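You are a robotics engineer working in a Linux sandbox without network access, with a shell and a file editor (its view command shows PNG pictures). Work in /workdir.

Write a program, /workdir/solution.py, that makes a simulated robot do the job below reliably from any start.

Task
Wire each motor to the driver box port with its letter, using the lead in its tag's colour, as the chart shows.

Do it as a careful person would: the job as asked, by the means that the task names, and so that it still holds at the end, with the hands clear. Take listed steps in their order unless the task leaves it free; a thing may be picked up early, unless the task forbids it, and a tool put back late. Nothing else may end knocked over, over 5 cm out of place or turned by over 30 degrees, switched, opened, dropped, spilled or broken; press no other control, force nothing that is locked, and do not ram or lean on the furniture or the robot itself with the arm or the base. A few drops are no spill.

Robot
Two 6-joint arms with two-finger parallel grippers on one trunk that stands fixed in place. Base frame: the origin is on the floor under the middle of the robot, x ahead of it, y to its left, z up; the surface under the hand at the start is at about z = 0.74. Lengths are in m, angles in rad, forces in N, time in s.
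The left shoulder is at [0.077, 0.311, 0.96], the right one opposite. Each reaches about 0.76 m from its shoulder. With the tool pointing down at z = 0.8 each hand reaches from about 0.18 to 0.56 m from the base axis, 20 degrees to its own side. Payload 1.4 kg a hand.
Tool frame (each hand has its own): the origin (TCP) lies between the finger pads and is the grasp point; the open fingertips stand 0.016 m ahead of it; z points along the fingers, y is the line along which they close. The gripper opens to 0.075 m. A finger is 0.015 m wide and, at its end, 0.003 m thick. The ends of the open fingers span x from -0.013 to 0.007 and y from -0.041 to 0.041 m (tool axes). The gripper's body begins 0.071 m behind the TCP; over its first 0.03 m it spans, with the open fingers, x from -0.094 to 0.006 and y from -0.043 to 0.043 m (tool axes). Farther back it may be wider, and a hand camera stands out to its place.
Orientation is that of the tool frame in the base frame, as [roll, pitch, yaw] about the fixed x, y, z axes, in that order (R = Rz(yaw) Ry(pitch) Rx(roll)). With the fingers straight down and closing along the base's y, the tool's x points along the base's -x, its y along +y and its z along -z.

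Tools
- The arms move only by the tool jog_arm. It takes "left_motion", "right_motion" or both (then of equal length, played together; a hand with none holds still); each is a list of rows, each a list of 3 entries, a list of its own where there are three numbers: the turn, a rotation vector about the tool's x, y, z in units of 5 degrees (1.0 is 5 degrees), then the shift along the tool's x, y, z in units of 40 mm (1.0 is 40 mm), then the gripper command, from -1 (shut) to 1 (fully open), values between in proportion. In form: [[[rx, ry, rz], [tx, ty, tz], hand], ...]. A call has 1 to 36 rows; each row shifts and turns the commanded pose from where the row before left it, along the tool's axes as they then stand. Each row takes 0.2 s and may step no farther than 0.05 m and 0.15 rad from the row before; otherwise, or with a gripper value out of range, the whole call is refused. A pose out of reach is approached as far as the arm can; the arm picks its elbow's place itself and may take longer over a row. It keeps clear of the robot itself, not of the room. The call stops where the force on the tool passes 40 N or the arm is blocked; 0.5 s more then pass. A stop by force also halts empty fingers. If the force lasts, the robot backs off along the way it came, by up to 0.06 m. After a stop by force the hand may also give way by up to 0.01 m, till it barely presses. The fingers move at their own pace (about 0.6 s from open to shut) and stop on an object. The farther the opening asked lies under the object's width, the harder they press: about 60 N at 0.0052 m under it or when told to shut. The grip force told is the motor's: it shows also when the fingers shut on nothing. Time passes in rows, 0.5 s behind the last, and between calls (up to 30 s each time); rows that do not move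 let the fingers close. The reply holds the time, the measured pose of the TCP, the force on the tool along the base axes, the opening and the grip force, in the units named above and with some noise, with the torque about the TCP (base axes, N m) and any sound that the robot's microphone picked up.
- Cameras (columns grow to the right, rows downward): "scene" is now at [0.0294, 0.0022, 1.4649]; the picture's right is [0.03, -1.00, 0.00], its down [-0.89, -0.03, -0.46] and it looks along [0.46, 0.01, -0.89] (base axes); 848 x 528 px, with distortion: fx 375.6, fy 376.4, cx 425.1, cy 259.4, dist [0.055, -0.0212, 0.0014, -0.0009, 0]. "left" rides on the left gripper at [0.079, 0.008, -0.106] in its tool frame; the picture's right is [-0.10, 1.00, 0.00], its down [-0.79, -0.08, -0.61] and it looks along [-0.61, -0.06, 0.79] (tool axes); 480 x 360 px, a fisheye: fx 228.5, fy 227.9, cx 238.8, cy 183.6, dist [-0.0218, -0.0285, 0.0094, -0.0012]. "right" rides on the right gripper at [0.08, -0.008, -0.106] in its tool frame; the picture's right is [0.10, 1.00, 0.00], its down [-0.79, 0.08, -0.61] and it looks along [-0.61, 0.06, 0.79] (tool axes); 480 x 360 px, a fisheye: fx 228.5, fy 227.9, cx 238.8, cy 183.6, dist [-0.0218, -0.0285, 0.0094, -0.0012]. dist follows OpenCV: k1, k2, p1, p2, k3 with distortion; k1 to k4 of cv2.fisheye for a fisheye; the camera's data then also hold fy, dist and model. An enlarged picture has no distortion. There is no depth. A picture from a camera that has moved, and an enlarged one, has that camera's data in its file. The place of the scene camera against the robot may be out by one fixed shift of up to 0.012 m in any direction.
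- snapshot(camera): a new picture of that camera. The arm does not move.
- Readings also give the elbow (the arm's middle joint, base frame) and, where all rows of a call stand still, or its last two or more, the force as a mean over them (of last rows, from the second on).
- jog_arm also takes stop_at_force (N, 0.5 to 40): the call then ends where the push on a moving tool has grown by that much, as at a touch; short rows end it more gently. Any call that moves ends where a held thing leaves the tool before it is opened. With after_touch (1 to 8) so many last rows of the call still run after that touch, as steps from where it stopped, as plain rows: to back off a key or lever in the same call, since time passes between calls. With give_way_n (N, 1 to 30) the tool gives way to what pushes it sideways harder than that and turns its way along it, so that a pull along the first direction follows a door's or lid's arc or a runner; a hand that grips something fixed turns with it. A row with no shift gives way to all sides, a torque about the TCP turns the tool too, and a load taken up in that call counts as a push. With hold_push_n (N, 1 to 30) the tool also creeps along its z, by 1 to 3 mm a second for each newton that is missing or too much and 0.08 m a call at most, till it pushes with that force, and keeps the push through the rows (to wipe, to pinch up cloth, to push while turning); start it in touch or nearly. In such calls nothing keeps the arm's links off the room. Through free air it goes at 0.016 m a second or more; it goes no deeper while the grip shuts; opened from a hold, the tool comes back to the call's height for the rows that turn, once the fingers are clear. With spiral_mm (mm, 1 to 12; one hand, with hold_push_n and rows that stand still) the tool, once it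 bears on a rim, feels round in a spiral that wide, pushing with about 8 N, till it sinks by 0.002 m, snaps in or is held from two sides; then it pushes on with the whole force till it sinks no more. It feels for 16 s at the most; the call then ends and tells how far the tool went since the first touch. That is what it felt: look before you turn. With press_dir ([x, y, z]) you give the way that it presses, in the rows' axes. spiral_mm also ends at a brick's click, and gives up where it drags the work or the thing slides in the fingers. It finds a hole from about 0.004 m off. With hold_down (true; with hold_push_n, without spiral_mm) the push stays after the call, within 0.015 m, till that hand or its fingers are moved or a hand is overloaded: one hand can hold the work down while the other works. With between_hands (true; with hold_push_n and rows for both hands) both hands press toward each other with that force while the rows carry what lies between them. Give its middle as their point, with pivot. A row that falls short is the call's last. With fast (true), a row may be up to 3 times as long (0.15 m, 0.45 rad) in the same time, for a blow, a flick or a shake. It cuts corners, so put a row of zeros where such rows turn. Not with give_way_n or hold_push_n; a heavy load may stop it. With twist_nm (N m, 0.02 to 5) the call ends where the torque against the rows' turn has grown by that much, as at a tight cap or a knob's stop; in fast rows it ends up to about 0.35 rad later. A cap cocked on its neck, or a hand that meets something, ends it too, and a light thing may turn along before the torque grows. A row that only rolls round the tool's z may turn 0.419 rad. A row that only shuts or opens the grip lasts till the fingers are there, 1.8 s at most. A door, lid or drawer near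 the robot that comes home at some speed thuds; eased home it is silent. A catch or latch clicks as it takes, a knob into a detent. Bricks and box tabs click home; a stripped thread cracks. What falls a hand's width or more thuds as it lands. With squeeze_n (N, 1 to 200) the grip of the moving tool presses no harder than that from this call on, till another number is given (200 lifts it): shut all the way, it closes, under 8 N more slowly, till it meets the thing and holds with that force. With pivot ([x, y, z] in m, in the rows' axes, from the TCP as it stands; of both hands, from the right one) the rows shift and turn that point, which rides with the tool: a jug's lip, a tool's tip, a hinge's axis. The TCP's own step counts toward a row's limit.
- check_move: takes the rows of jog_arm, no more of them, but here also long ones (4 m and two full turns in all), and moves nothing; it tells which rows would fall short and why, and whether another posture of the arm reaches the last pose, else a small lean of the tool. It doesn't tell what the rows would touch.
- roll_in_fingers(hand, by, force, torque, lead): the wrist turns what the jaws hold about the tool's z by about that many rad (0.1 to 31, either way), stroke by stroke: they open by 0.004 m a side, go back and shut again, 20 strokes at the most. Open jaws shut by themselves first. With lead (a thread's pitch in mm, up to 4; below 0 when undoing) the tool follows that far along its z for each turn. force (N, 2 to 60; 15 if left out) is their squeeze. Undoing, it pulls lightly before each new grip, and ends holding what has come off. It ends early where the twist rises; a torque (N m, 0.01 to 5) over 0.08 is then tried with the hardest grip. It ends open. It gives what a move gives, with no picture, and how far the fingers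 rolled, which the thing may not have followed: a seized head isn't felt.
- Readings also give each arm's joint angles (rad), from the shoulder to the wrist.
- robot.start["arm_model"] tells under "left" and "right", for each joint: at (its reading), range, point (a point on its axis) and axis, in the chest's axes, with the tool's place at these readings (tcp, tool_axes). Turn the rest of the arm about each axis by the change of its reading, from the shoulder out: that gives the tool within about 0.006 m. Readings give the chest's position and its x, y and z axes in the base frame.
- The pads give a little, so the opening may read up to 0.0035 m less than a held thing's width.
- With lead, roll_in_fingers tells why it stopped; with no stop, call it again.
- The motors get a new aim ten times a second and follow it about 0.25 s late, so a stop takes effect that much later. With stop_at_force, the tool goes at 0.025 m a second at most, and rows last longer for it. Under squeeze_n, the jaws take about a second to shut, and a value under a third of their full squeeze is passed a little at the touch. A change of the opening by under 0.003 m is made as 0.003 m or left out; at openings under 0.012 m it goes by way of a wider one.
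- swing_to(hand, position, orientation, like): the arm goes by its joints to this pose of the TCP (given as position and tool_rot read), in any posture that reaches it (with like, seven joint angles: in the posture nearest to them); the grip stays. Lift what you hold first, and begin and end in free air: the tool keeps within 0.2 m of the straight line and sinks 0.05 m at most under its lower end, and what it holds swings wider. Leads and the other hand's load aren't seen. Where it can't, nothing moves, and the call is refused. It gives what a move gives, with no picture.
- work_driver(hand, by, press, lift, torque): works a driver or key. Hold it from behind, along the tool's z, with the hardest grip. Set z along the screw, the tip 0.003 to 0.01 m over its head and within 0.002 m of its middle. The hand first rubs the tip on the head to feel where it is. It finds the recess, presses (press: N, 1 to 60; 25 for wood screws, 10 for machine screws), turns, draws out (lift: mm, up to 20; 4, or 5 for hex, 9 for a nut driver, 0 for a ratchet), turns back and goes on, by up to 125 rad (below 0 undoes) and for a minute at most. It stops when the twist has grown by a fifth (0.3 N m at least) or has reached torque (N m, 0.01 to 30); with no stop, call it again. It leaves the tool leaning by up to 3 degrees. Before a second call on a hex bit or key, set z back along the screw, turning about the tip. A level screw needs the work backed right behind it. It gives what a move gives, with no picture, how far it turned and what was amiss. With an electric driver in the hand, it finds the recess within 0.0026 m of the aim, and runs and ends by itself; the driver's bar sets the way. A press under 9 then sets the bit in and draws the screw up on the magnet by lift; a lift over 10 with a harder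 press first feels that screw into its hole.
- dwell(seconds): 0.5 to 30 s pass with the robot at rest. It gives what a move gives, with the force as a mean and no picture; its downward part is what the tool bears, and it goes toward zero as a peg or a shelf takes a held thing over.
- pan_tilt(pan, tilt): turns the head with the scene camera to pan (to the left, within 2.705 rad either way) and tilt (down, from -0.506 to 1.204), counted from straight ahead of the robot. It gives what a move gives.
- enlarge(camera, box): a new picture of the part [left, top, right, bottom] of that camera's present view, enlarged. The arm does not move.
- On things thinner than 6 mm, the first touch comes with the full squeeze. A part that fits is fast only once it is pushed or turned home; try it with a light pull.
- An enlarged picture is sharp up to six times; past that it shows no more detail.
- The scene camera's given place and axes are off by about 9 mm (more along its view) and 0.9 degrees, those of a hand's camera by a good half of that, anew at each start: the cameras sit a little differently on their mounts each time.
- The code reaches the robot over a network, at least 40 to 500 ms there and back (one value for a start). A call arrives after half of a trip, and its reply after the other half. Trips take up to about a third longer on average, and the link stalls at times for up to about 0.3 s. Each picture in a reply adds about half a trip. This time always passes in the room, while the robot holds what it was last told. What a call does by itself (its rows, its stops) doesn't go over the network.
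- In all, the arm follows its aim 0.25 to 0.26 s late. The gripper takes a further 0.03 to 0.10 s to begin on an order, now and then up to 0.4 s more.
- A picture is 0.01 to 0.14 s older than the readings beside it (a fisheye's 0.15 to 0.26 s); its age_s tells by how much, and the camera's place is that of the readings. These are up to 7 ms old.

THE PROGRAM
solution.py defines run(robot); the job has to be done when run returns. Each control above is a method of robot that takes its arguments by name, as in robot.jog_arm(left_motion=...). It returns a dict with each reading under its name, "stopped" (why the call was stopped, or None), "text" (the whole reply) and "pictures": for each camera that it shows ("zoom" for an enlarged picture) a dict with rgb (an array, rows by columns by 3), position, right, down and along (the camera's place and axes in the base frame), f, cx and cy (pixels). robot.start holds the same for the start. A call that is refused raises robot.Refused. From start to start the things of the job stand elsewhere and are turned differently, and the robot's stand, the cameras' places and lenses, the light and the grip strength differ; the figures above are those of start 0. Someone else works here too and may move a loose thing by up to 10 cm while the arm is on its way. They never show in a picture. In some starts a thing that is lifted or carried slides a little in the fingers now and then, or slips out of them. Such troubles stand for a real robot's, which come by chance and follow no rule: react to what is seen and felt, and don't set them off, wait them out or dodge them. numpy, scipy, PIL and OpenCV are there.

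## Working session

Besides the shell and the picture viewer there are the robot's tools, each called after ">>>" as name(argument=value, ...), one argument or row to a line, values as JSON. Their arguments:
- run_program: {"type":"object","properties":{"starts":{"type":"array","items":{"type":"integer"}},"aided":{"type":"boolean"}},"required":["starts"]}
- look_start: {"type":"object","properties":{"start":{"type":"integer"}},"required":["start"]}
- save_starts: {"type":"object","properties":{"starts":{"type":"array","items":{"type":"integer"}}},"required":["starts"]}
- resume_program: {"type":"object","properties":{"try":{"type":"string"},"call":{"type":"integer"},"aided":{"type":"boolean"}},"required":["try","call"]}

Start 0 reads:
time_s: 0.0
left_position: [0.2594, 0.463, 0.9863]
left_tool_rot: [3.126, -0.014, -3.141]
left_contact_force: [0.0, 0.0, -0.2]
left_ft_torque: [0.04, 0.03, 0.0]
left_gripper_width: 0.075
left_grip_force: 0.0
left_joint angles: [-0.579, 0.082, 0.0, 1.719, 1.344, 1.592, -0.579]
left_elbow: [0.0948, 0.323, 1.2229]
right_position: [0.2935, -0.1587, 1.0201]
right_tool_rot: [3.135, -0.001, 3.141]
right_contact_force: [0.7, -1.0, 0.3]
right_ft_torque: [0.02, 0.01, -0.02]
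right_gripper_width: 0.075
right_grip_force: 0.0
right_joint angles: [0.468, 0.159, 0.0, 1.494, 1.485, 1.564, 0.468]
right_elbow: [0.115, -0.2721, 1.2209]
chest position: [0.0001, 0.0, 0.96]
chest axes: [[1.0, -0.0004, 0.0], [0.0004, 1.0, 0.0], [0.0, 0.0, 1.0]]
head pan, tilt: [0.03, 1.087]
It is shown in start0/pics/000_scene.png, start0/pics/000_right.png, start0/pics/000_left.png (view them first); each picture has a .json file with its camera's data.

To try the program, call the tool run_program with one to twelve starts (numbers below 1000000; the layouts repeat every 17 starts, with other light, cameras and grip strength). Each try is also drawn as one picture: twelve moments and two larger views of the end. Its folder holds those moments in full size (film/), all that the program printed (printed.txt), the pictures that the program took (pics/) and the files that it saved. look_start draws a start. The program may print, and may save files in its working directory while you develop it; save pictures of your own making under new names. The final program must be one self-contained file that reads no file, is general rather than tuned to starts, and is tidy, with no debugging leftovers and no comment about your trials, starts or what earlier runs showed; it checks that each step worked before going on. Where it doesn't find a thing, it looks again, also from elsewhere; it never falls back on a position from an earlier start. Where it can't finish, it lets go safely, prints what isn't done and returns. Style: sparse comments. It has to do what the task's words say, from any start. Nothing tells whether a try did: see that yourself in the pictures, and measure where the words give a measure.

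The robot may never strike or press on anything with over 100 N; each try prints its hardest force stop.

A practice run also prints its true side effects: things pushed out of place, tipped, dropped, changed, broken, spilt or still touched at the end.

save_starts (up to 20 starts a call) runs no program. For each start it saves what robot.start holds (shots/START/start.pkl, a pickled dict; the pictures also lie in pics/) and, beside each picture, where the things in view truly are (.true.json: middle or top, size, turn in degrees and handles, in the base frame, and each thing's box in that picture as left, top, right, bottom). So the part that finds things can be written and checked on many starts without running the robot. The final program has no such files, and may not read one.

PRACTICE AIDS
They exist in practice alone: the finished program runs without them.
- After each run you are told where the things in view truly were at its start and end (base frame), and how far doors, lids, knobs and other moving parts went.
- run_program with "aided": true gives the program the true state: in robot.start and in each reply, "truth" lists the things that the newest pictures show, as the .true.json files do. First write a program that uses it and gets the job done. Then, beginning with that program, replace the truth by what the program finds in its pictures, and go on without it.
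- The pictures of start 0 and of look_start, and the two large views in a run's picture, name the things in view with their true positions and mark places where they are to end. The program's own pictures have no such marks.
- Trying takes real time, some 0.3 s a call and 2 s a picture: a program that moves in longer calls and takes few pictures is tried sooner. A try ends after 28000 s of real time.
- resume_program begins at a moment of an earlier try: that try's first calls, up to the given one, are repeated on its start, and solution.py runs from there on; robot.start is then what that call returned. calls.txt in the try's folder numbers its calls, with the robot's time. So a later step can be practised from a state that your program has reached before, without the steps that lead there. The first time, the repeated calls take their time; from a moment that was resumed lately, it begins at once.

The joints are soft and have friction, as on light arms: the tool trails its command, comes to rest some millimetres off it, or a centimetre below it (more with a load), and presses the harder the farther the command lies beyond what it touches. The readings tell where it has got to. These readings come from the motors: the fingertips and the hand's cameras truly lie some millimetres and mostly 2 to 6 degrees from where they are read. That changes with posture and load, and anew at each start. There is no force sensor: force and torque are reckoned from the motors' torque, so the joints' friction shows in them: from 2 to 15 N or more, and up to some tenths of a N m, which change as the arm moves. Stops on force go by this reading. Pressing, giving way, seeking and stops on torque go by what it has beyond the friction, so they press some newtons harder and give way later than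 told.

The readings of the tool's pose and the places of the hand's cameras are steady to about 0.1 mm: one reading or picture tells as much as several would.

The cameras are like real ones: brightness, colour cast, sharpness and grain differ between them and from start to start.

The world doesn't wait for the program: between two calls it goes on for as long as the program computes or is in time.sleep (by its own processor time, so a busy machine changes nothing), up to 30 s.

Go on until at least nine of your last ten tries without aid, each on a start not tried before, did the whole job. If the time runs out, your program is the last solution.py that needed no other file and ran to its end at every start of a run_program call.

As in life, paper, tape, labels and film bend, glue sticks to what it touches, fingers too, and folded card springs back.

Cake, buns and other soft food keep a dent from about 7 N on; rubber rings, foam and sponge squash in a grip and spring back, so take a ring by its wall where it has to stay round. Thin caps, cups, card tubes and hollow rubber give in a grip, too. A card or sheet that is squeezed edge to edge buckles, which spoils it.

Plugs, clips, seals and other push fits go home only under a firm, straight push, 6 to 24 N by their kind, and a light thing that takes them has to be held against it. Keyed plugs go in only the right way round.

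```bash
cd /workdir; ls -laR . | head -50; for f in start0/pics/*.json; do echo $f; cat $f; echo; done; nproc; free -g; python3 -c "import cv2, numpy, scipy, PIL; print(cv2.__version__, numpy.__version__, scipy.__version__, PIL.__version__)"; python3 --version; pip list 2>/dev/null
```

```text
.:
total 16
drwxr-xr-x  4 agent agent 4096 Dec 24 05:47 .
drwxr-xr-x 22 root  root  4096 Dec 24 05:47 ..
drwxr-xr-x  2 agent agent 4096 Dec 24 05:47 pics
drwxr-xr-x  3 agent agent 4096 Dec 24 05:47 start0

./pics:
total 8
drwxr-xr-x 2 agent agent 4096 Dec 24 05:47 .
drwxr-xr-x 4 agent agent 4096 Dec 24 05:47 ..

./start0:
total 12
drwxr-xr-x 3 agent agent 4096 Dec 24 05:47 .
drwxr-xr-x 4 agent agent 4096 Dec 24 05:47 ..
drwxr-xr-x 2 agent agent 4096 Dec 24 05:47 pics

./start0/pics:
total 1040
drwxr-xr-x 2 agent agent   4096 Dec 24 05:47 .
drwxr-xr-x 3 agent agent   4096 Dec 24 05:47 ..
-rw-r--r-- 1 agent agent    277 Jan  1  1970 000_left.json
-rw-r--r-- 1 agent agent 235430 Jan  1  1970 000_left.png
-rw-r--r-- 1 agent agent    277 Jan  1  1970 000_right.json
-rw-r--r-- 1 agent agent 257261 Jan  1  1970 000_right.png
-rw-r--r-- 1 agent agent    276 Jan  1  1970 000_scene.json
-rw-r--r-- 1 agent agent 545384 Jan  1  1970 000_scene.png
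start0/pics/000_left.json
{"position": [0.1811, 0.4686, 1.0939], "right": [0.0985, 0.9951, 0.0148], "down": [0.7951, -0.0877, 0.6001], "along": [0.5985, -0.0473, -0.7997], "f": 228.5, "cx": 238.8, "cy": 183.6, "fy": 227.9, "dist": [-0.0218, -0.0285, 0.0094, -0.0012], "model": "fisheye", "age_s": 0.171}
start0/pics/000_right.json
{"position": [0.2131, -0.1684, 1.1264], "right": [-0.0962, 0.9953, 0.0069], "down": [0.7872, 0.0719, 0.6126], "along": [0.6092, 0.0645, -0.7904], "f": 228.5, "cx": 238.8, "cy": 183.6, "fy": 227.9, "dist": [-0.0218, -0.0285, 0.0094, -0.0012], "model": "fisheye", "age_s": 0.172}
start0/pics/000_scene.json
{"position": [0.0294, 0.0022, 1.4649], "right": [0.0285, -0.9996, 0.0], "down": [-0.8852, -0.0252, -0.4645], "along": [0.4643, 0.0132, -0.8856], "f": 375.6, "cx": 425.1, "cy": 259.4, "fy": 376.4, "dist": [0.055, -0.0212, 0.0014, -0.0009, 0], "model": "radial", "age_s": 0.046}
2
               total        used        free      shared  buff/cache   available
Mem:               3           0           3           0           0           3
Swap:              0           0           0
4.12.0 2.3.5 1.16.1 12.3.0
Python 3.13.15
```

View /workdir/start0/pics/000_scene.png

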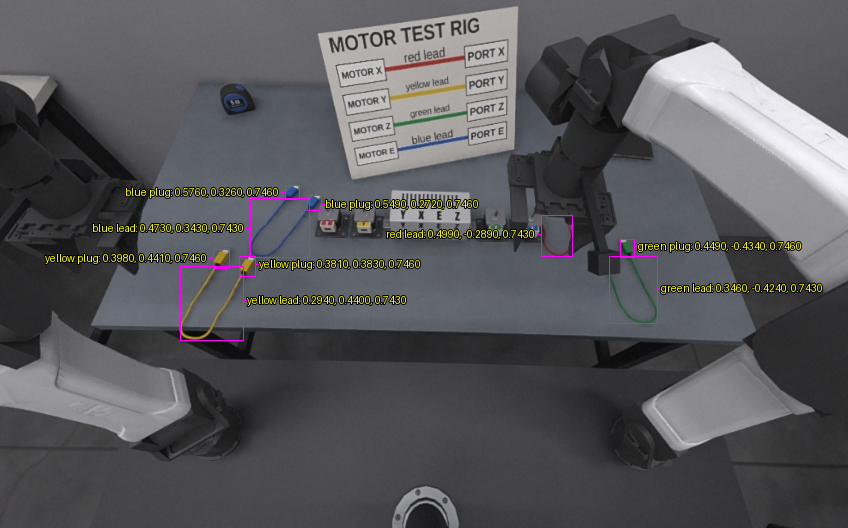

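View /workdir/start0/pics/000_right.png

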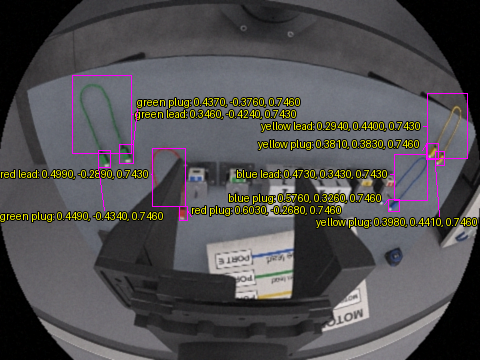

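View /workdir/start0/pics/000_left.png

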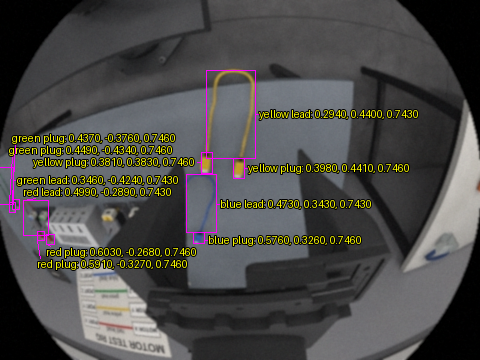

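>>> save_starts(
  starts=[0,1,2,3,4,5,6,7,8,9,10,11,12,13,14,15,16],
)

```text
shots/0: start.pkl, pics/000_scene.true.json, pics/000_right.true.json, pics/000_left.true.json
shots/1: start.pkl, pics/000_scene.true.json, pics/000_right.true.json, pics/000_left.true.json
shots/2: start.pkl, pics/000_scene.true.json, pics/000_right.true.json, pics/000_left.true.json
shots/3: start.pkl, pics/000_scene.true.json, pics/000_right.true.json, pics/000_left.true.json
shots/4: start.pkl, pics/000_scene.true.json, pics/000_right.true.json, pics/000_left.true.json
shots/5: start.pkl, pics/000_scene.true.json, pics/000_right.true.json, pics/000_left.true.json
shots/6: start.pkl, pics/000_scene.true.json, pics/000_right.true.json, pics/000_left.true.json
shots/7: start.pkl, pics/000_scene.true.json, pics/000_right.true.json, pics/000_left.true.json
shots/8: start.pkl, pics/000_scene.true.json, pics/000_right.true.json, pics/000_left.true.json
shots/9: start.pkl, pics/000_scene.true.json, pics/000_right.true.json, pics/000_left.true.json
shots/10: start.pkl, pics/000_scene.true.json, pics/000_right.true.json, pics/000_left.true.json
shots/11: start.pkl, pics/000_scene.true.json, pics/000_right.true.json, pics/000_left.true.json
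shots/12: start.pkl, pics/000_scene.true.json, pics/000_right.true.json, pics/000_left.true.json
shots/13: start.pkl, pics/000_scene.true.json, pics/000_right.true.json, pics/000_left.true.json
shots/14: start.pkl, pics/000_scene.true.json, pics/000_right.true.json, pics/000_left.true.json
shots/15: start.pkl, pics/000_scene.true.json, pics/000_right.true.json, pics/000_left.true.json
shots/16: start.pkl, pics/000_scene.true.json, pics/000_right.true.json, pics/000_left.true.json
```

```bash
cd /workdir; ls -la shots/0 shots/0/pics; cat shots/0/pics/000_scene.true.json; echo; python3 -c "
import pickle
d=pickle.load(open('shots/0/start.pkl','rb'))
for k,v in d.items():
    if k=='pictures':
        for c,p in v.items():
            print(c,{a:(b if a!='rgb' else b.shape) for a,b in p.items()})
    else: print(k,':',v)
"
```

```text
shots/0:
total 2344
drwxr-xr-x  3 agent agent    4096 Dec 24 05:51 .
drwxr-xr-x 19 agent agent    4096 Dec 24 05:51 ..
drwxr-xr-x  2 agent agent    4096 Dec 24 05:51 pics
-rw-r--r--  1 agent agent 2385104 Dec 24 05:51 start.pkl

shots/0/pics:
total 1044
drwxr-xr-x 2 agent agent   4096 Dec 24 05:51 .
drwxr-xr-x 3 agent agent   4096 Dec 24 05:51 ..
-rw-r--r-- 1 agent agent    277 Jan  1  1970 000_left.json
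-rw-r--r-- 1 agent agent 223971 Jan  1  1970 000_left.png
-rw-r--r-- 1 agent agent   2195 Jan  1  1970 000_left.true.json
-rw-r--r-- 1 agent agent    277 Jan  1  1970 000_right.json
-rw-r--r-- 1 agent agent 252844 Jan  1  1970 000_right.png
-rw-r--r-- 1 agent agent   2176 Jan  1  1970 000_right.true.json
-rw-r--r-- 1 agent agent    276 Jan  1  1970 000_scene.json
-rw-r--r-- 1 agent agent 553192 Jan  1  1970 000_scene.png
-rw-r--r-- 1 agent agent   2151 Jan  1  1970 000_scene.true.json
{"time_s": 0.0, "things": [{"name": "red lead", "centre": [0.499, -0.289, 0.743], "corners": [[0.442, -0.311, 0.742], [0.573, -0.323, 0.746], [0.584, -0.264, 0.746], [0.44, -0.265, 0.742]], "top_z": 0.746, "box": [541, 215, 572, 256]}, {"name": "red plug", "centre": [0.603, -0.268, 0.746], "size": [0.016, 0.013, 0.042], "yaw": -101.0, "tilt": 90, "foot_top_z": [0.74, 0.753]}, {"name": "red plug", "centre": [0.591, -0.327, 0.746], "size": [0.016, 0.013, 0.042], "yaw": -101.0, "tilt": 90, "foot_top_z": [0.74, 0.753]}, {"name": "yellow lead", "centre": [0.294, 0.44, 0.743], "corners": [[0.363, 0.389, 0.746], [0.379, 0.446, 0.746], [0.242, 0.476, 0.742], [0.23, 0.432, 0.742]], "top_z": 0.746, "box": [180, 266, 243, 340]}, {"name": "yellow plug", "centre": [0.398, 0.441, 0.746], "size": [0.016, 0.013, 0.042], "yaw": -106.0, "tilt": 90, "foot_top_z": [0.74, 0.753], "box": [213, 249, 229, 268]}, {"name": "yellow plug", "centre": [0.381, 0.383, 0.746], "size": [0.016, 0.013, 0.042], "yaw": -106.0, "tilt": 90, "foot_top_z": [0.74, 0.753], "box": [239, 256, 255, 276]}, {"name": "green lead", "centre": [0.346, -0.424, 0.743], "corners": [[0.294, -0.459, 0.742], [0.43, -0.438, 0.746], [0.418, -0.379, 0.746], [0.289, -0.41, 0.742]], "top_z": 0.746, "box": [609, 256, 657, 323]}, {"name": "green plug", "centre":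 [0.449, -0.434, 0.746], "size": [0.016, 0.013, 0.042], "yaw": -79.0, "tilt": 90, "foot_top_z": [0.74, 0.753], "box": [620, 239, 634, 257]}, {"name": "green plug", "centre": [0.437, -0.376, 0.746], "size": [0.016, 0.013, 0.042], "yaw": -79.0, "tilt": 90, "foot_top_z": [0.74, 0.753]}, {"name": "blue lead", "centre": [0.473, 0.343, 0.743], "corners": [[0.532, 0.28, 0.746], [0.559, 0.334, 0.746], [0.423, 0.387, 0.742], [0.41, 0.351, 0.742]], "top_z": 0.746, "box": [250, 198, 309, 257]}, {"name": "blue plug", "centre": [0.549, 0.272, 0.746], "size": [0.016, 0.013, 0.042], "yaw": -116.0, "tilt": 90, "foot_top_z": [0.74, 0.753], "box": [307, 195, 321, 210]}, {"name": "blue plug", "centre": [0.576, 0.326, 0.746], "size": [0.016, 0.013, 0.042], "yaw": -116.0, "tilt": 90, "foot_top_z": [0.74, 0.753], "box": [285, 185, 299, 199]}]}
stopped : None
text : time_s: 0.0
left_position: [0.2594, 0.463, 0.9863]
left_tool_rot: [3.126, -0.014, -3.141]
left_contact_force: [0.0, 0.0, -0.2]
left_ft_torque: [0.04, 0.03, 0.0]
left_gripper_width: 0.075
left_grip_force: 0.0
left_joint angles: [-0.579, 0.082, 0.0, 1.719, 1.344, 1.592, -0.579]
left_elbow: [0.0948, 0.323, 1.2229]
right_position: [0.2935, -0.1587, 1.0201]
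right_tool_rot: [3.135, -0.001, 3.141]
right_contact_force: [0.7, -1.0, 0.3]
right_ft_torque: [0.02, 0.01, -0.02]
right_gripper_width: 0.075
right_grip_force: 0.0
right_joint angles: [0.468, 0.159, 0.0, 1.494, 1.485, 1.564, 0.468]
right_elbow: [0.115, -0.2721, 1.2209]
chest position: [0.0001, 0.0, 0.96]
chest axes: [[1.0, -0.0004, 0.0], [0.0004, 1.0, 0.0], [0.0, 0.0, 1.0]]
head pan, tilt: [0.03, 1.087]
time_s : 0.0
left_position : [0.2594, 0.463, 0.9863]
left_tool_rot : [3.126, -0.014, -3.141]
left_contact_force : [0.0, 0.0, -0.2]
left_ft_torque : [0.04, 0.03, 0.0]
left_gripper_width : 0.075
left_grip_force : 0.0
left_joint angles : [-0.579, 0.082, 0.0, 1.719, 1.344, 1.592, -0.579]
left_elbow : [0.0948, 0.323, 1.2229]
right_position : [0.2935, -0.1587, 1.0201]
right_tool_rot : [3.135, -0.001, 3.141]
right_contact_force : [0.7, -1.0, 0.3]
right_ft_torque : [0.02, 0.01, -0.02]
right_gripper_width : 0.075
right_grip_force : 0.0
right_joint angles : [0.468, 0.159, 0.0, 1.494, 1.485, 1.564, 0.468]
right_elbow : [0.115, -0.2721, 1.2209]
chest position : [0.0001, 0.0, 0.96]
chest axes : [[1.0, -0.0004, 0.0], [0.0004, 1.0, 0.0], [0.0, 0.0, 1.0]]
head pan, tilt : [0.03, 1.087]
scene {'position': array([0.0294, 0.0022, 1.4649]), 'right': array([ 0.0285, -0.9996,  0.    ]), 'down': array([-0.8852, -0.0252, -0.4645]), 'along': array([ 0.4643,  0.0132, -0.8856]), 'f': 375.6, 'cx': 425.1, 'cy': 259.4, 'fy': 376.4, 'dist': array([ 0.055 , -0.0212,  0.0014, -0.0009,  0.    ]), 'model': 'radial', 'age_s': 0.046, 'rgb': (528, 848, 3)}
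right {'position': array([ 0.2131, -0.1684,  1.1264]), 'right': array([-0.0962,  0.9953,  0.0069]), 'down': array([0.7872, 0.0719, 0.6126]), 'along': array([ 0.6092,  0.0645, -0.7904]), 'f': 228.5, 'cx': 238.8, 'cy': 183.6, 'fy': 227.9, 'dist': array([-0.0218, -0.0285,  0.0094, -0.0012]), 'model': 'fisheye', 'age_s': 0.172, 'rgb': (360, 480, 3)}
left {'position': array([0.1811, 0.4686, 1.0939]), 'right': array([0.0985, 0.9951, 0.0148]), 'down': array([ 0.7951, -0.0877,  0.6001]), 'along': array([ 0.5985, -0.0473, -0.7997]), 'f': 228.5, 'cx': 238.8, 'cy': 183.6, 'fy': 227.9, 'dist': array([-0.0218, -0.0285,  0.0094, -0.0012]), 'model': 'fisheye', 'age_s': 0.171, 'rgb': (360, 480, 3)}
arm_model : {'left': {'at': [-0.57875, 0.08133, 0.0, 1.71897, 1.3446, 1.59226, -0.57875], 'range': [[-2.58309, 3.01942], [-1.53589, 2.05949], [0.0, 0.0], [0.03491, 3.05433], [-1.53589, 1.53589], [0.03491, 3.10669], [-2.05949, 2.05949]], 'point': [[0.06, 0.3, -0.0409], [0.0768, 0.3109, 0.0], [0.0768, 0.3109, 0.0], [0.0947, 0.3227, 0.2631], [0.3059, 0.4606, 0.2658], [0.3387, 0.4821, 0.1917], [0.3051, 0.4611, 0.1565]], 'axis': [[0.0, 0.0, -1.0], [-0.547, 0.8371, 0.0], [0.0, 0.0, 0.0], [-0.547, 0.8371, 0.0], [-0.547, 0.8371, 0.0], [0.8371, 0.547, -0.0034], [0.0146, -0.0161, 0.9998]], 'slides': [False, False, False, False, False, False, False], 'tcp': [0.2592, 0.4632, 0.0262], 'tool_axes': [[-0.9999, -0.0001, 0.0146], [0.0001, 0.9999, 0.0161], [-0.0146, 0.0161, -0.9998]]}, 'right': {'at': [0.46705, 0.15935, 0.0, 1.49435, 1.4858, 1.56382, 0.46757], 'range': [[-2.58309, 3.01942], [-1.53589, 2.05949], [0.0, 0.0], [0.03491, 3.05433], [-1.53589, 1.53589], [0.03491, 3.10669], [-2.05949, 2.05949]], 'point': [[0.06, -0.3, -0.0409], [0.0778, -0.291, 0.0], [0.0778, -0.291, 0.0], [0.1153, -0.2721, 0.2607], [0.3377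, -0.1599, 0.3001], [0.3731, -0.1421, 0.2262], [0.3378, -0.1596, 0.1908]], 'axis': [[0.0, 0.0, 1.0], [-0.4503, 0.8929, 0.0], [0.0, 0.0, 0.0], [-0.4503, 0.8929, 0.0], [-0.4503, 0.8929, 0.0], [-0.8929, -0.4503, -0.002], [-0.0013, 0.0071, -1.0]], 'slides': [False, False, False, False, False, False, False], 'tcp': [0.2936, -0.1587, 0.0599], 'tool_axes': [[-1.0, 0.0004, 0.0013], [0.0004, 1.0, 0.0071], [-0.0013, 0.0071, -1.0]]}}
```

```bash
cd /workdir; mkdir -p tmp; python3 -c "
from PIL import Image
for g in range(0,17,6):
    ids=list(range(g,min(g+6,17)))
    W=Image.new('RGB',(848*2,528*3))
    for i,s in enumerate(ids):
        W.paste(Image.open(f'shots/{s}/pics/000_scene.png'),((i%2)*848,(i//2)*528))
    W.save(f'tmp/m{g}.png')
"
```

```text
(no output)
```

View /workdir/tmp/m0.png

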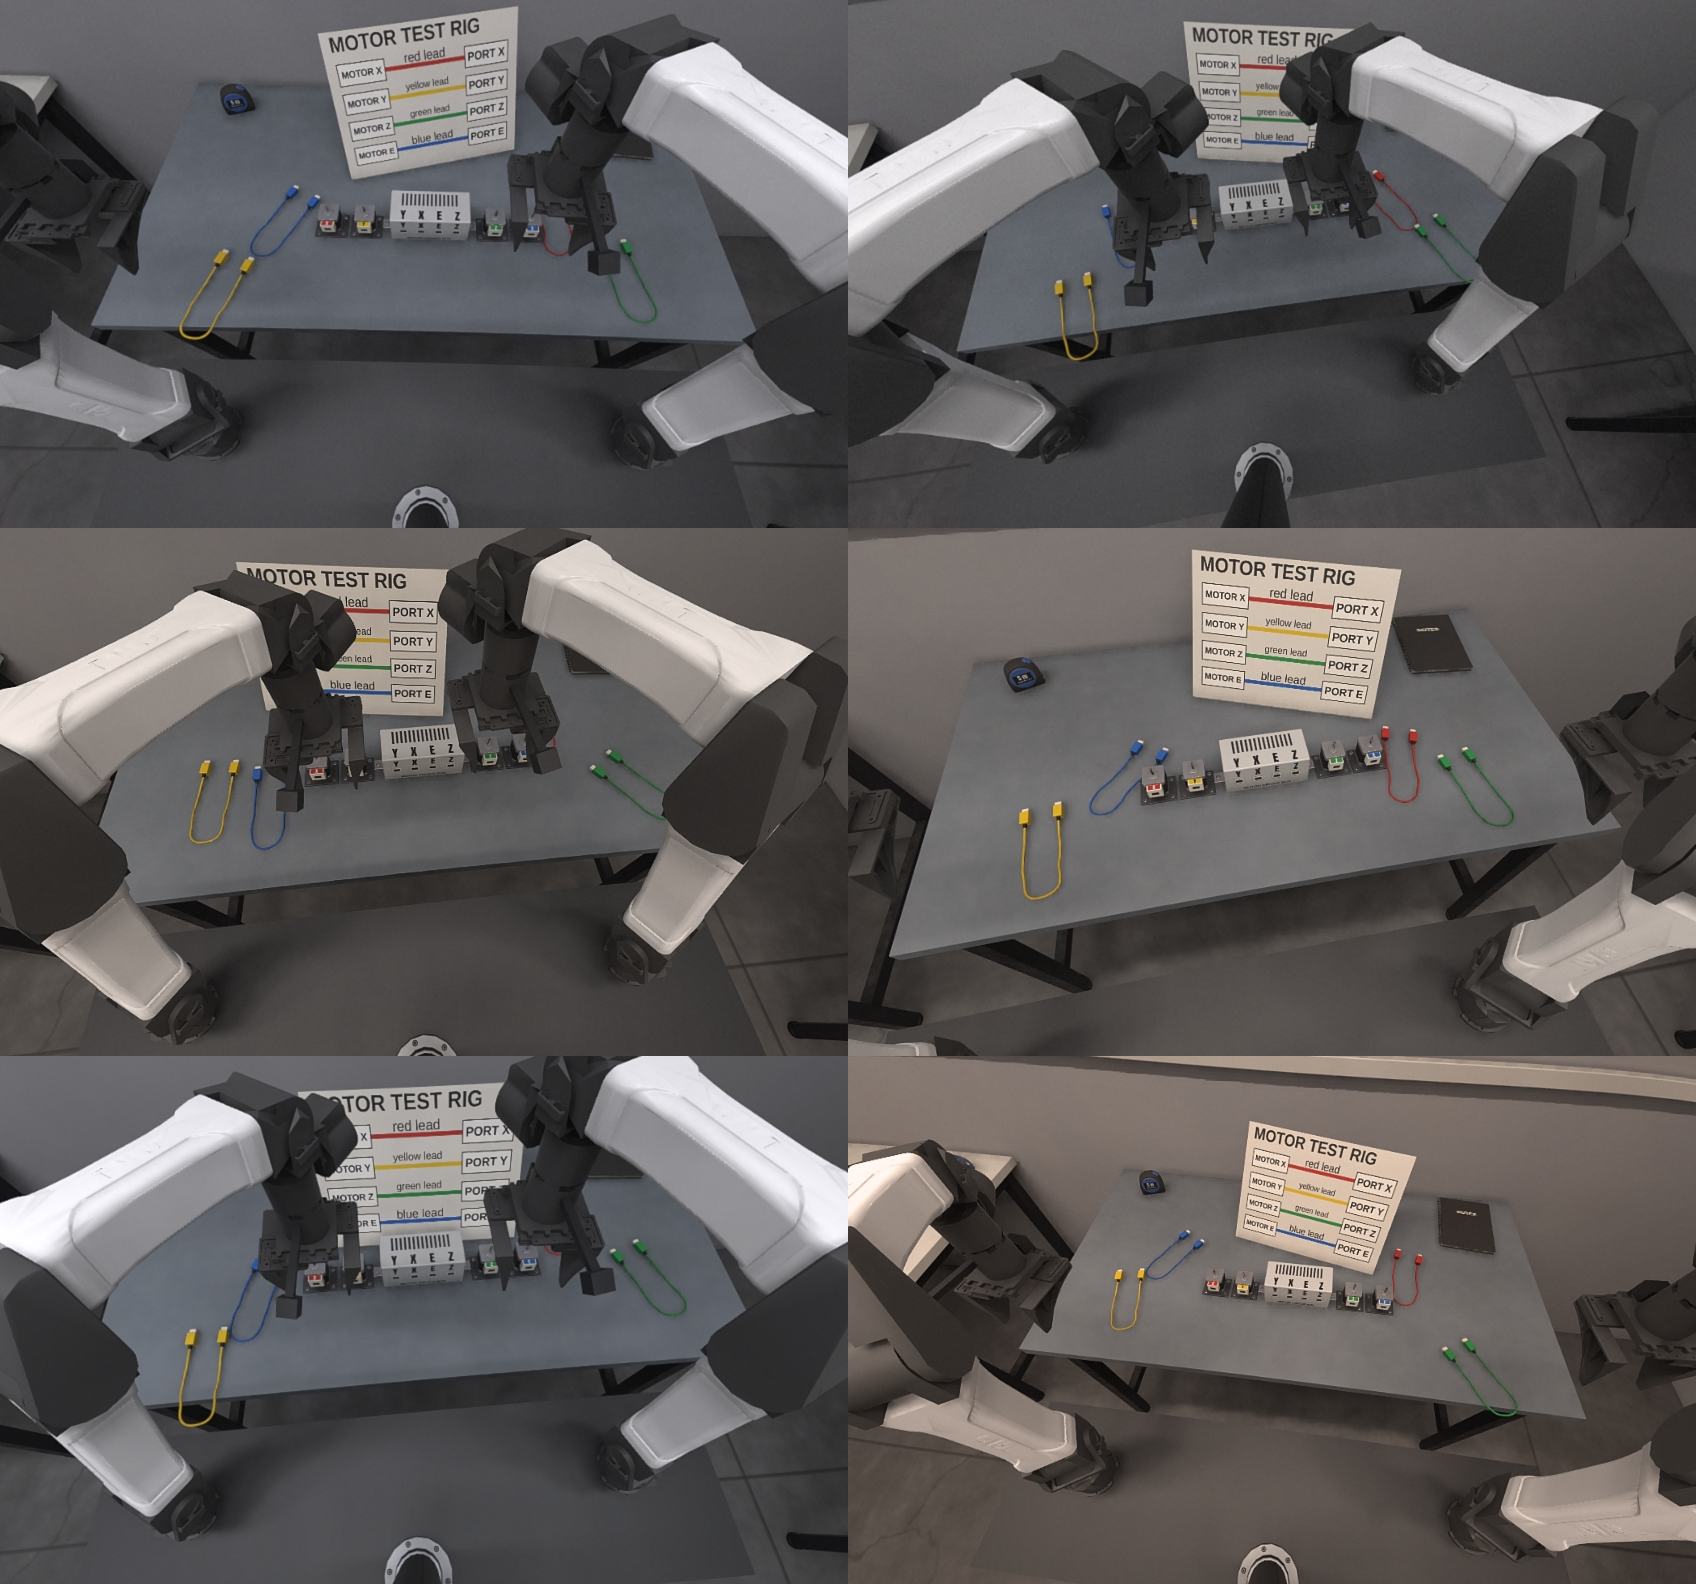

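View /workdir/tmp/m6.png

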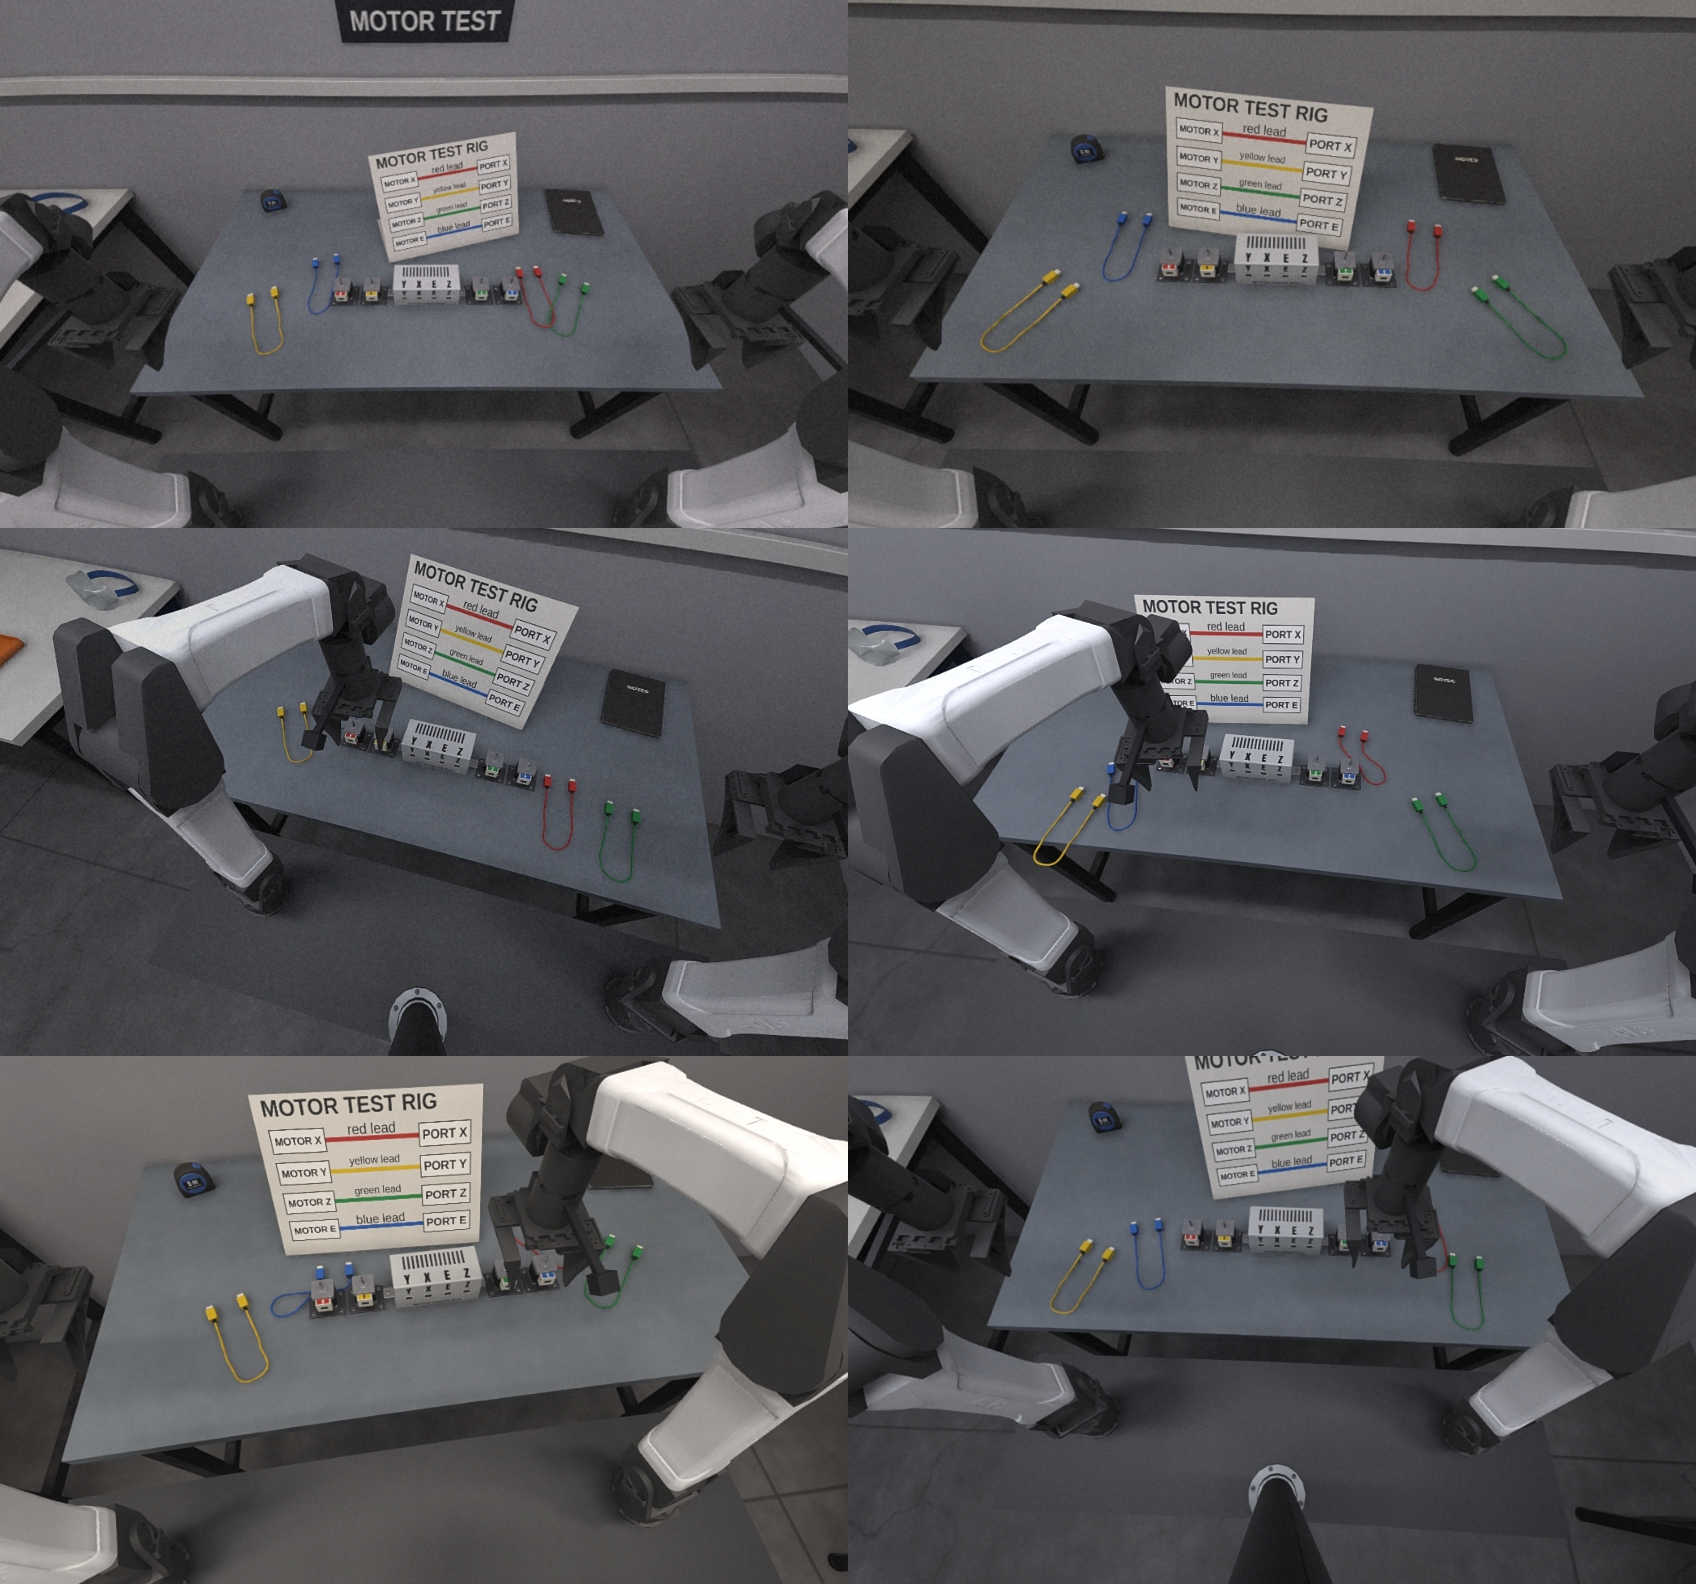

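View /workdir/tmp/m12.png

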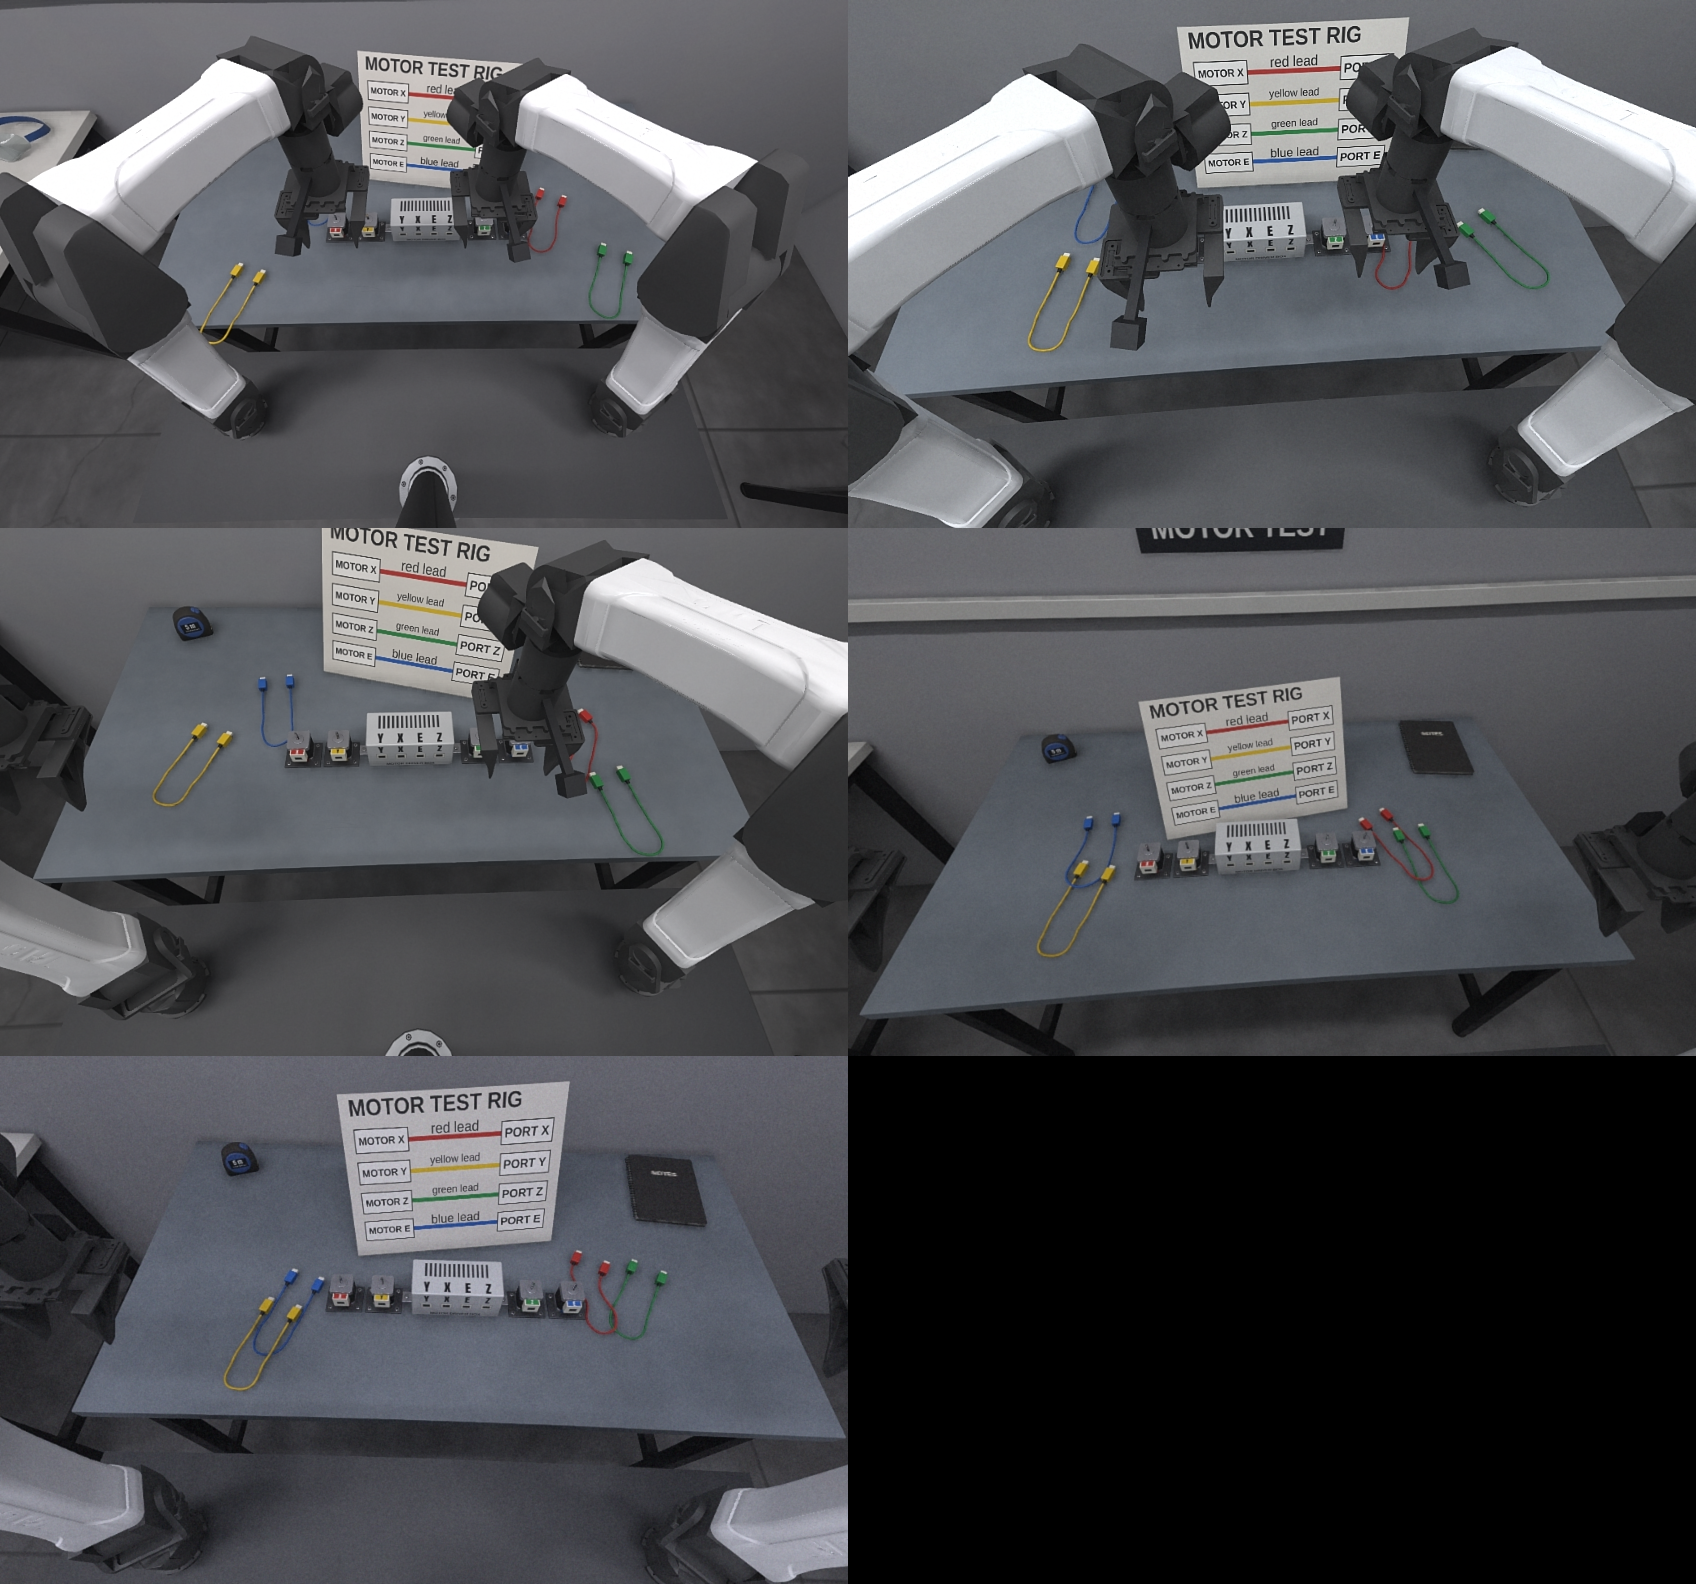

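```bash
cd /workdir; cat > solution.py <<'EOF'
import numpy as np
def run(robot):
    print([m for m in dir(robot) if not m.startswith('_')])
    for box in ([300,215,400,295],[380,215,480,295],[460,215,560,295],[260,200,320,250],[180,255,240,305],[310,240,350,285],[385,235,435,285]):
        r=robot.enlarge(camera='scene',box=box)
        print(r['text'])
        for c,p in r['pictures'].items():
            print(c,{a:(b if a!='rgb' else b.shape) for a,b in p.items()})
    print(r.keys())
    print(robot.start.get('truth'))
EOF
python3 - <<'EOF'
import json
for s in range(17):
    seen={}
    for c in ('scene','left','right'):
        for t in json.load(open(f'shots/{s}/pics/000_{c}.true.json'))['things']:
            if 'plug' in t['name']:
                seen[(t['name'],tuple(t['centre']))]=t
            elif 'lead' not in t['name']: print(t)
    print(s,' | '.join(f"{k[0][0]} {k[1][0]:.3f},{k[1][1]:.3f},{k[1][2]:.3f} y{t['yaw']:.0f} t{t.get('tilt')}" for k,t in seen.items()))
EOF
```

```text
0 r 0.603,-0.268,0.746 y-101 t90 | r 0.591,-0.327,0.746 y-101 t90 | y 0.398,0.441,0.746 y-106 t90 | y 0.381,0.383,0.746 y-106 t90 | g 0.449,-0.434,0.746 y-79 t90 | g 0.437,-0.376,0.746 y-79 t90 | b 0.549,0.272,0.746 y-116 t90 | b 0.576,0.326,0.746 y-116 t90
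1 r 0.540,-0.335,0.746 y-65 t90 | r 0.565,-0.389,0.746 y-65 t90 | y 0.356,0.408,0.746 y-79 t90 | y 0.367,0.349,0.746 y-79 t90 | g 0.409,-0.500,0.746 y-68 t90 | g 0.386,-0.444,0.747 y-68 t91 | b 0.564,0.264,0.746 y-76 t90 | b 0.550,0.322,0.746 y-76 t90
2 r 0.632,-0.335,0.746 y-127 t90 | y 0.522,0.414,0.746 y-94 t90 | y 0.518,0.354,0.746 y-94 t90 | g 0.463,-0.478,0.746 y-53 t90 | g 0.427,-0.430,0.746 y-53 t90 | b 0.497,0.245,0.746 y-89 t90 | b 0.497,0.305,0.746 y-89 t90
3 r 0.597,-0.380,0.746 y-109 t90 | r 0.577,-0.437,0.746 y-109 t90 | y 0.517,0.370,0.746 y-85 t90 | y 0.522,0.310,0.746 y-85 t90 | g 0.508,-0.537,0.746 y-81 t90 | g 0.498,-0.478,0.746 y-81 t90 | b 0.623,0.110,0.746 y-120 t90 | b 0.654,0.161,0.746 y-120 t90
{'name': 'wiring chart', 'centre': [0.663, -0.057, 0.873], 'size': [0.42, 0.193, 0.265], 'yaw': -91.0, 'tilt': 0, 'foot_top_z': [0.74, 1.005], 'box': [298, 26, 524, 191]}
{'name': 'wiring chart', 'centre': [0.663, -0.057, 0.873], 'size': [0.42, 0.193, 0.265], 'yaw': -91.0, 'tilt': 0, 'foot_top_z': [0.74, 1.005], 'box': [71, 196, 274, 352]}
{'name': 'wiring chart', 'centre': [0.663, -0.057, 0.873], 'size': [0.42, 0.193, 0.265], 'yaw': -91.0, 'tilt': 0, 'foot_top_z': [0.74, 1.005], 'box': [175, 204, 374, 339]}
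4 r 0.673,-0.317,0.746 y-84 t90 | r 0.680,-0.377,0.746 y-84 t90 | y 0.372,0.414,0.746 y-91 t90 | y 0.371,0.354,0.746 y-91 t90 | g 0.507,-0.535,0.746 y-70 t90 | g 0.487,-0.478,0.746 y-70 t90 | b 0.512,0.249,0.746 y-114 t90 | b 0.536,0.304,0.746 y-114 t90
5 r 0.720,-0.279,0.746 y-104 t90 | r 0.705,-0.337,0.746 y-104 t90 | y 0.537,0.492,0.746 y-79 t90 | y 0.549,0.433,0.746 y-79 t90 | g 0.443,-0.430,0.746 y-59 t90 | g 0.412,-0.379,0.746 y-59 t90 | b 0.681,0.306,0.746 y-121 t90 | b 0.712,0.358,0.746 y-121 t90
6 r 0.609,-0.266,0.746 y-89 t90 | r 0.613,-0.318,0.746 y-85 t90 | y 0.526,0.465,0.746 y-68 t90 | y 0.549,0.409,0.746 y-68 t90 | g 0.556,-0.432,0.746 y-119 t90 | g 0.586,-0.379,0.747 y-118 t89 | b 0.664,0.265,0.746 y-75 t90 | b 0.649,0.322,0.746 y-75 t90
7 r 0.676,-0.314,0.746 y-103 t90 | r 0.663,-0.373,0.746 y-103 t90 | y 0.512,0.474,0.746 y-123 t90 | y 0.479,0.424,0.746 y-123 t90 | g 0.524,-0.474,0.746 y-59 t90 | g 0.493,-0.423,0.746 y-59 t90 | b 0.677,0.308,0.746 y-93 t90 | b 0.681,0.368,0.746 y-93 t90
8 r 0.493,-0.183,0.746 y-87 t90 | r 0.496,-0.243,0.746 y-87 t90 | y 0.512,0.545,0.746 y-59 t90 | y 0.544,0.494,0.746 y-59 t90 | g 0.452,-0.389,0.746 y-95 t90 | g 0.458,-0.329,0.746 y-95 t90 | b 0.689,0.382,0.746 y-69 t90 | b 0.667,0.438,0.746 y-69 t90
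9 r 0.686,-0.107,0.746 y-100 t90 | r 0.676,-0.166,0.746 y-100 t90 | y 0.419,0.515,0.746 y-104 t90 | y 0.405,0.456,0.746 y-104 t90 | g 0.500,-0.341,0.746 y-70 t90 | g 0.479,-0.285,0.746 y-70 t90 | b 0.514,0.403,0.746 y-74 t90 | b 0.497,0.461,0.746 y-74 t90
10 r 0.663,-0.306,0.746 y-119 t90 | r 0.633,-0.358,0.746 y-119 t90 | y 0.493,0.341,0.746 y-70 t90 | y 0.514,0.284,0.746 y-70 t90 | g 0.522,-0.541,0.746 y-129 t90 | g 0.560,-0.494,0.746 y-129 t90 | b 0.563,0.072,0.746 y-88 t90 | b 0.561,0.132,0.746 y-88 t90
11 r 0.578,-0.304,0.746 y-64 t90 | r 0.604,-0.358,0.746 y-64 t90 | y 0.455,0.479,0.746 y-109 t90 | y 0.436,0.423,0.746 y-109 t90 | g 0.444,-0.456,0.746 y-96 t90 | g 0.450,-0.396,0.746 y-96 t90 | b 0.525,0.316,0.746 y-76 t90 | b 0.511,0.375,0.746 y-76 t90
{'name': 'wiring chart', 'centre': [0.725, -0.048, 0.873], 'size': [0.42, 0.193, 0.265], 'yaw': -99.0, 'tilt': 0, 'foot_top_z': [0.74, 1.005], 'box': [357, 50, 523, 188]}
{'name': 'wiring chart', 'centre': [0.725, -0.048, 0.873], 'size': [0.42, 0.193, 0.265], 'yaw': -99.0, 'tilt': 0, 'foot_top_z': [0.74, 1.005], 'box': [78, 222, 262, 351]}
{'name': 'wiring chart', 'centre': [0.725, -0.048, 0.873], 'size': [0.42, 0.193, 0.265], 'yaw': -99.0, 'tilt': 0, 'foot_top_z': [0.74, 1.005], 'box': [122, 206, 332, 344]}
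12 r 0.596,-0.307,0.746 y-116 t90 | r 0.570,-0.361,0.746 y-116 t90 | y 0.380,0.455,0.746 y-109 t90 | y 0.361,0.398,0.746 y-109 t90 | g 0.399,-0.483,0.746 y-113 t90 | g 0.422,-0.428,0.746 y-113 t90 | b 0.675,0.236,0.746 y-98 t90
13 r 0.523,-0.321,0.746 y-120 t90 | y 0.476,0.377,0.746 y-104 t90 | y 0.461,0.319,0.746 y-104 t90 | g 0.526,-0.465,0.746 y-61 t90 | g 0.497,-0.413,0.746 y-61 t90
14 r 0.544,-0.335,0.746 y-62 t90 | r 0.572,-0.388,0.746 y-62 t90 | y 0.552,0.440,0.746 y-113 t90 | y 0.529,0.384,0.746 y-113 t90 | g 0.421,-0.431,0.746 y-77 t90 | g 0.407,-0.372,0.747 y-77 t90 | b 0.687,0.269,0.746 y-83 t90 | b 0.679,0.329,0.746 y-83 t90
15 r 0.613,-0.248,0.746 y-64 t90 | r 0.639,-0.302,0.746 y-64 t90 | y 0.540,0.366,0.746 y-105 t90 | y 0.524,0.308,0.746 y-105 t90 | g 0.586,-0.373,0.746 y-83 t90 | g 0.579,-0.313,0.746 y-83 t90 | b 0.667,0.321,0.746 y-84 t90 | b 0.660,0.381,0.746 y-84 t90
16 r 0.607,-0.307,0.746 y-116 t90 | r 0.580,-0.361,0.746 y-116 t90 | y 0.464,0.320,0.746 y-108 t90 | y 0.448,0.263,0.747 y-110 t89 | g 0.559,-0.472,0.746 y-118 t90 | g 0.586,-0.419,0.746 y-118 t90 | b 0.516,0.229,0.746 y-107 t90 | b 0.535,0.286,0.746 y-108 t90
```

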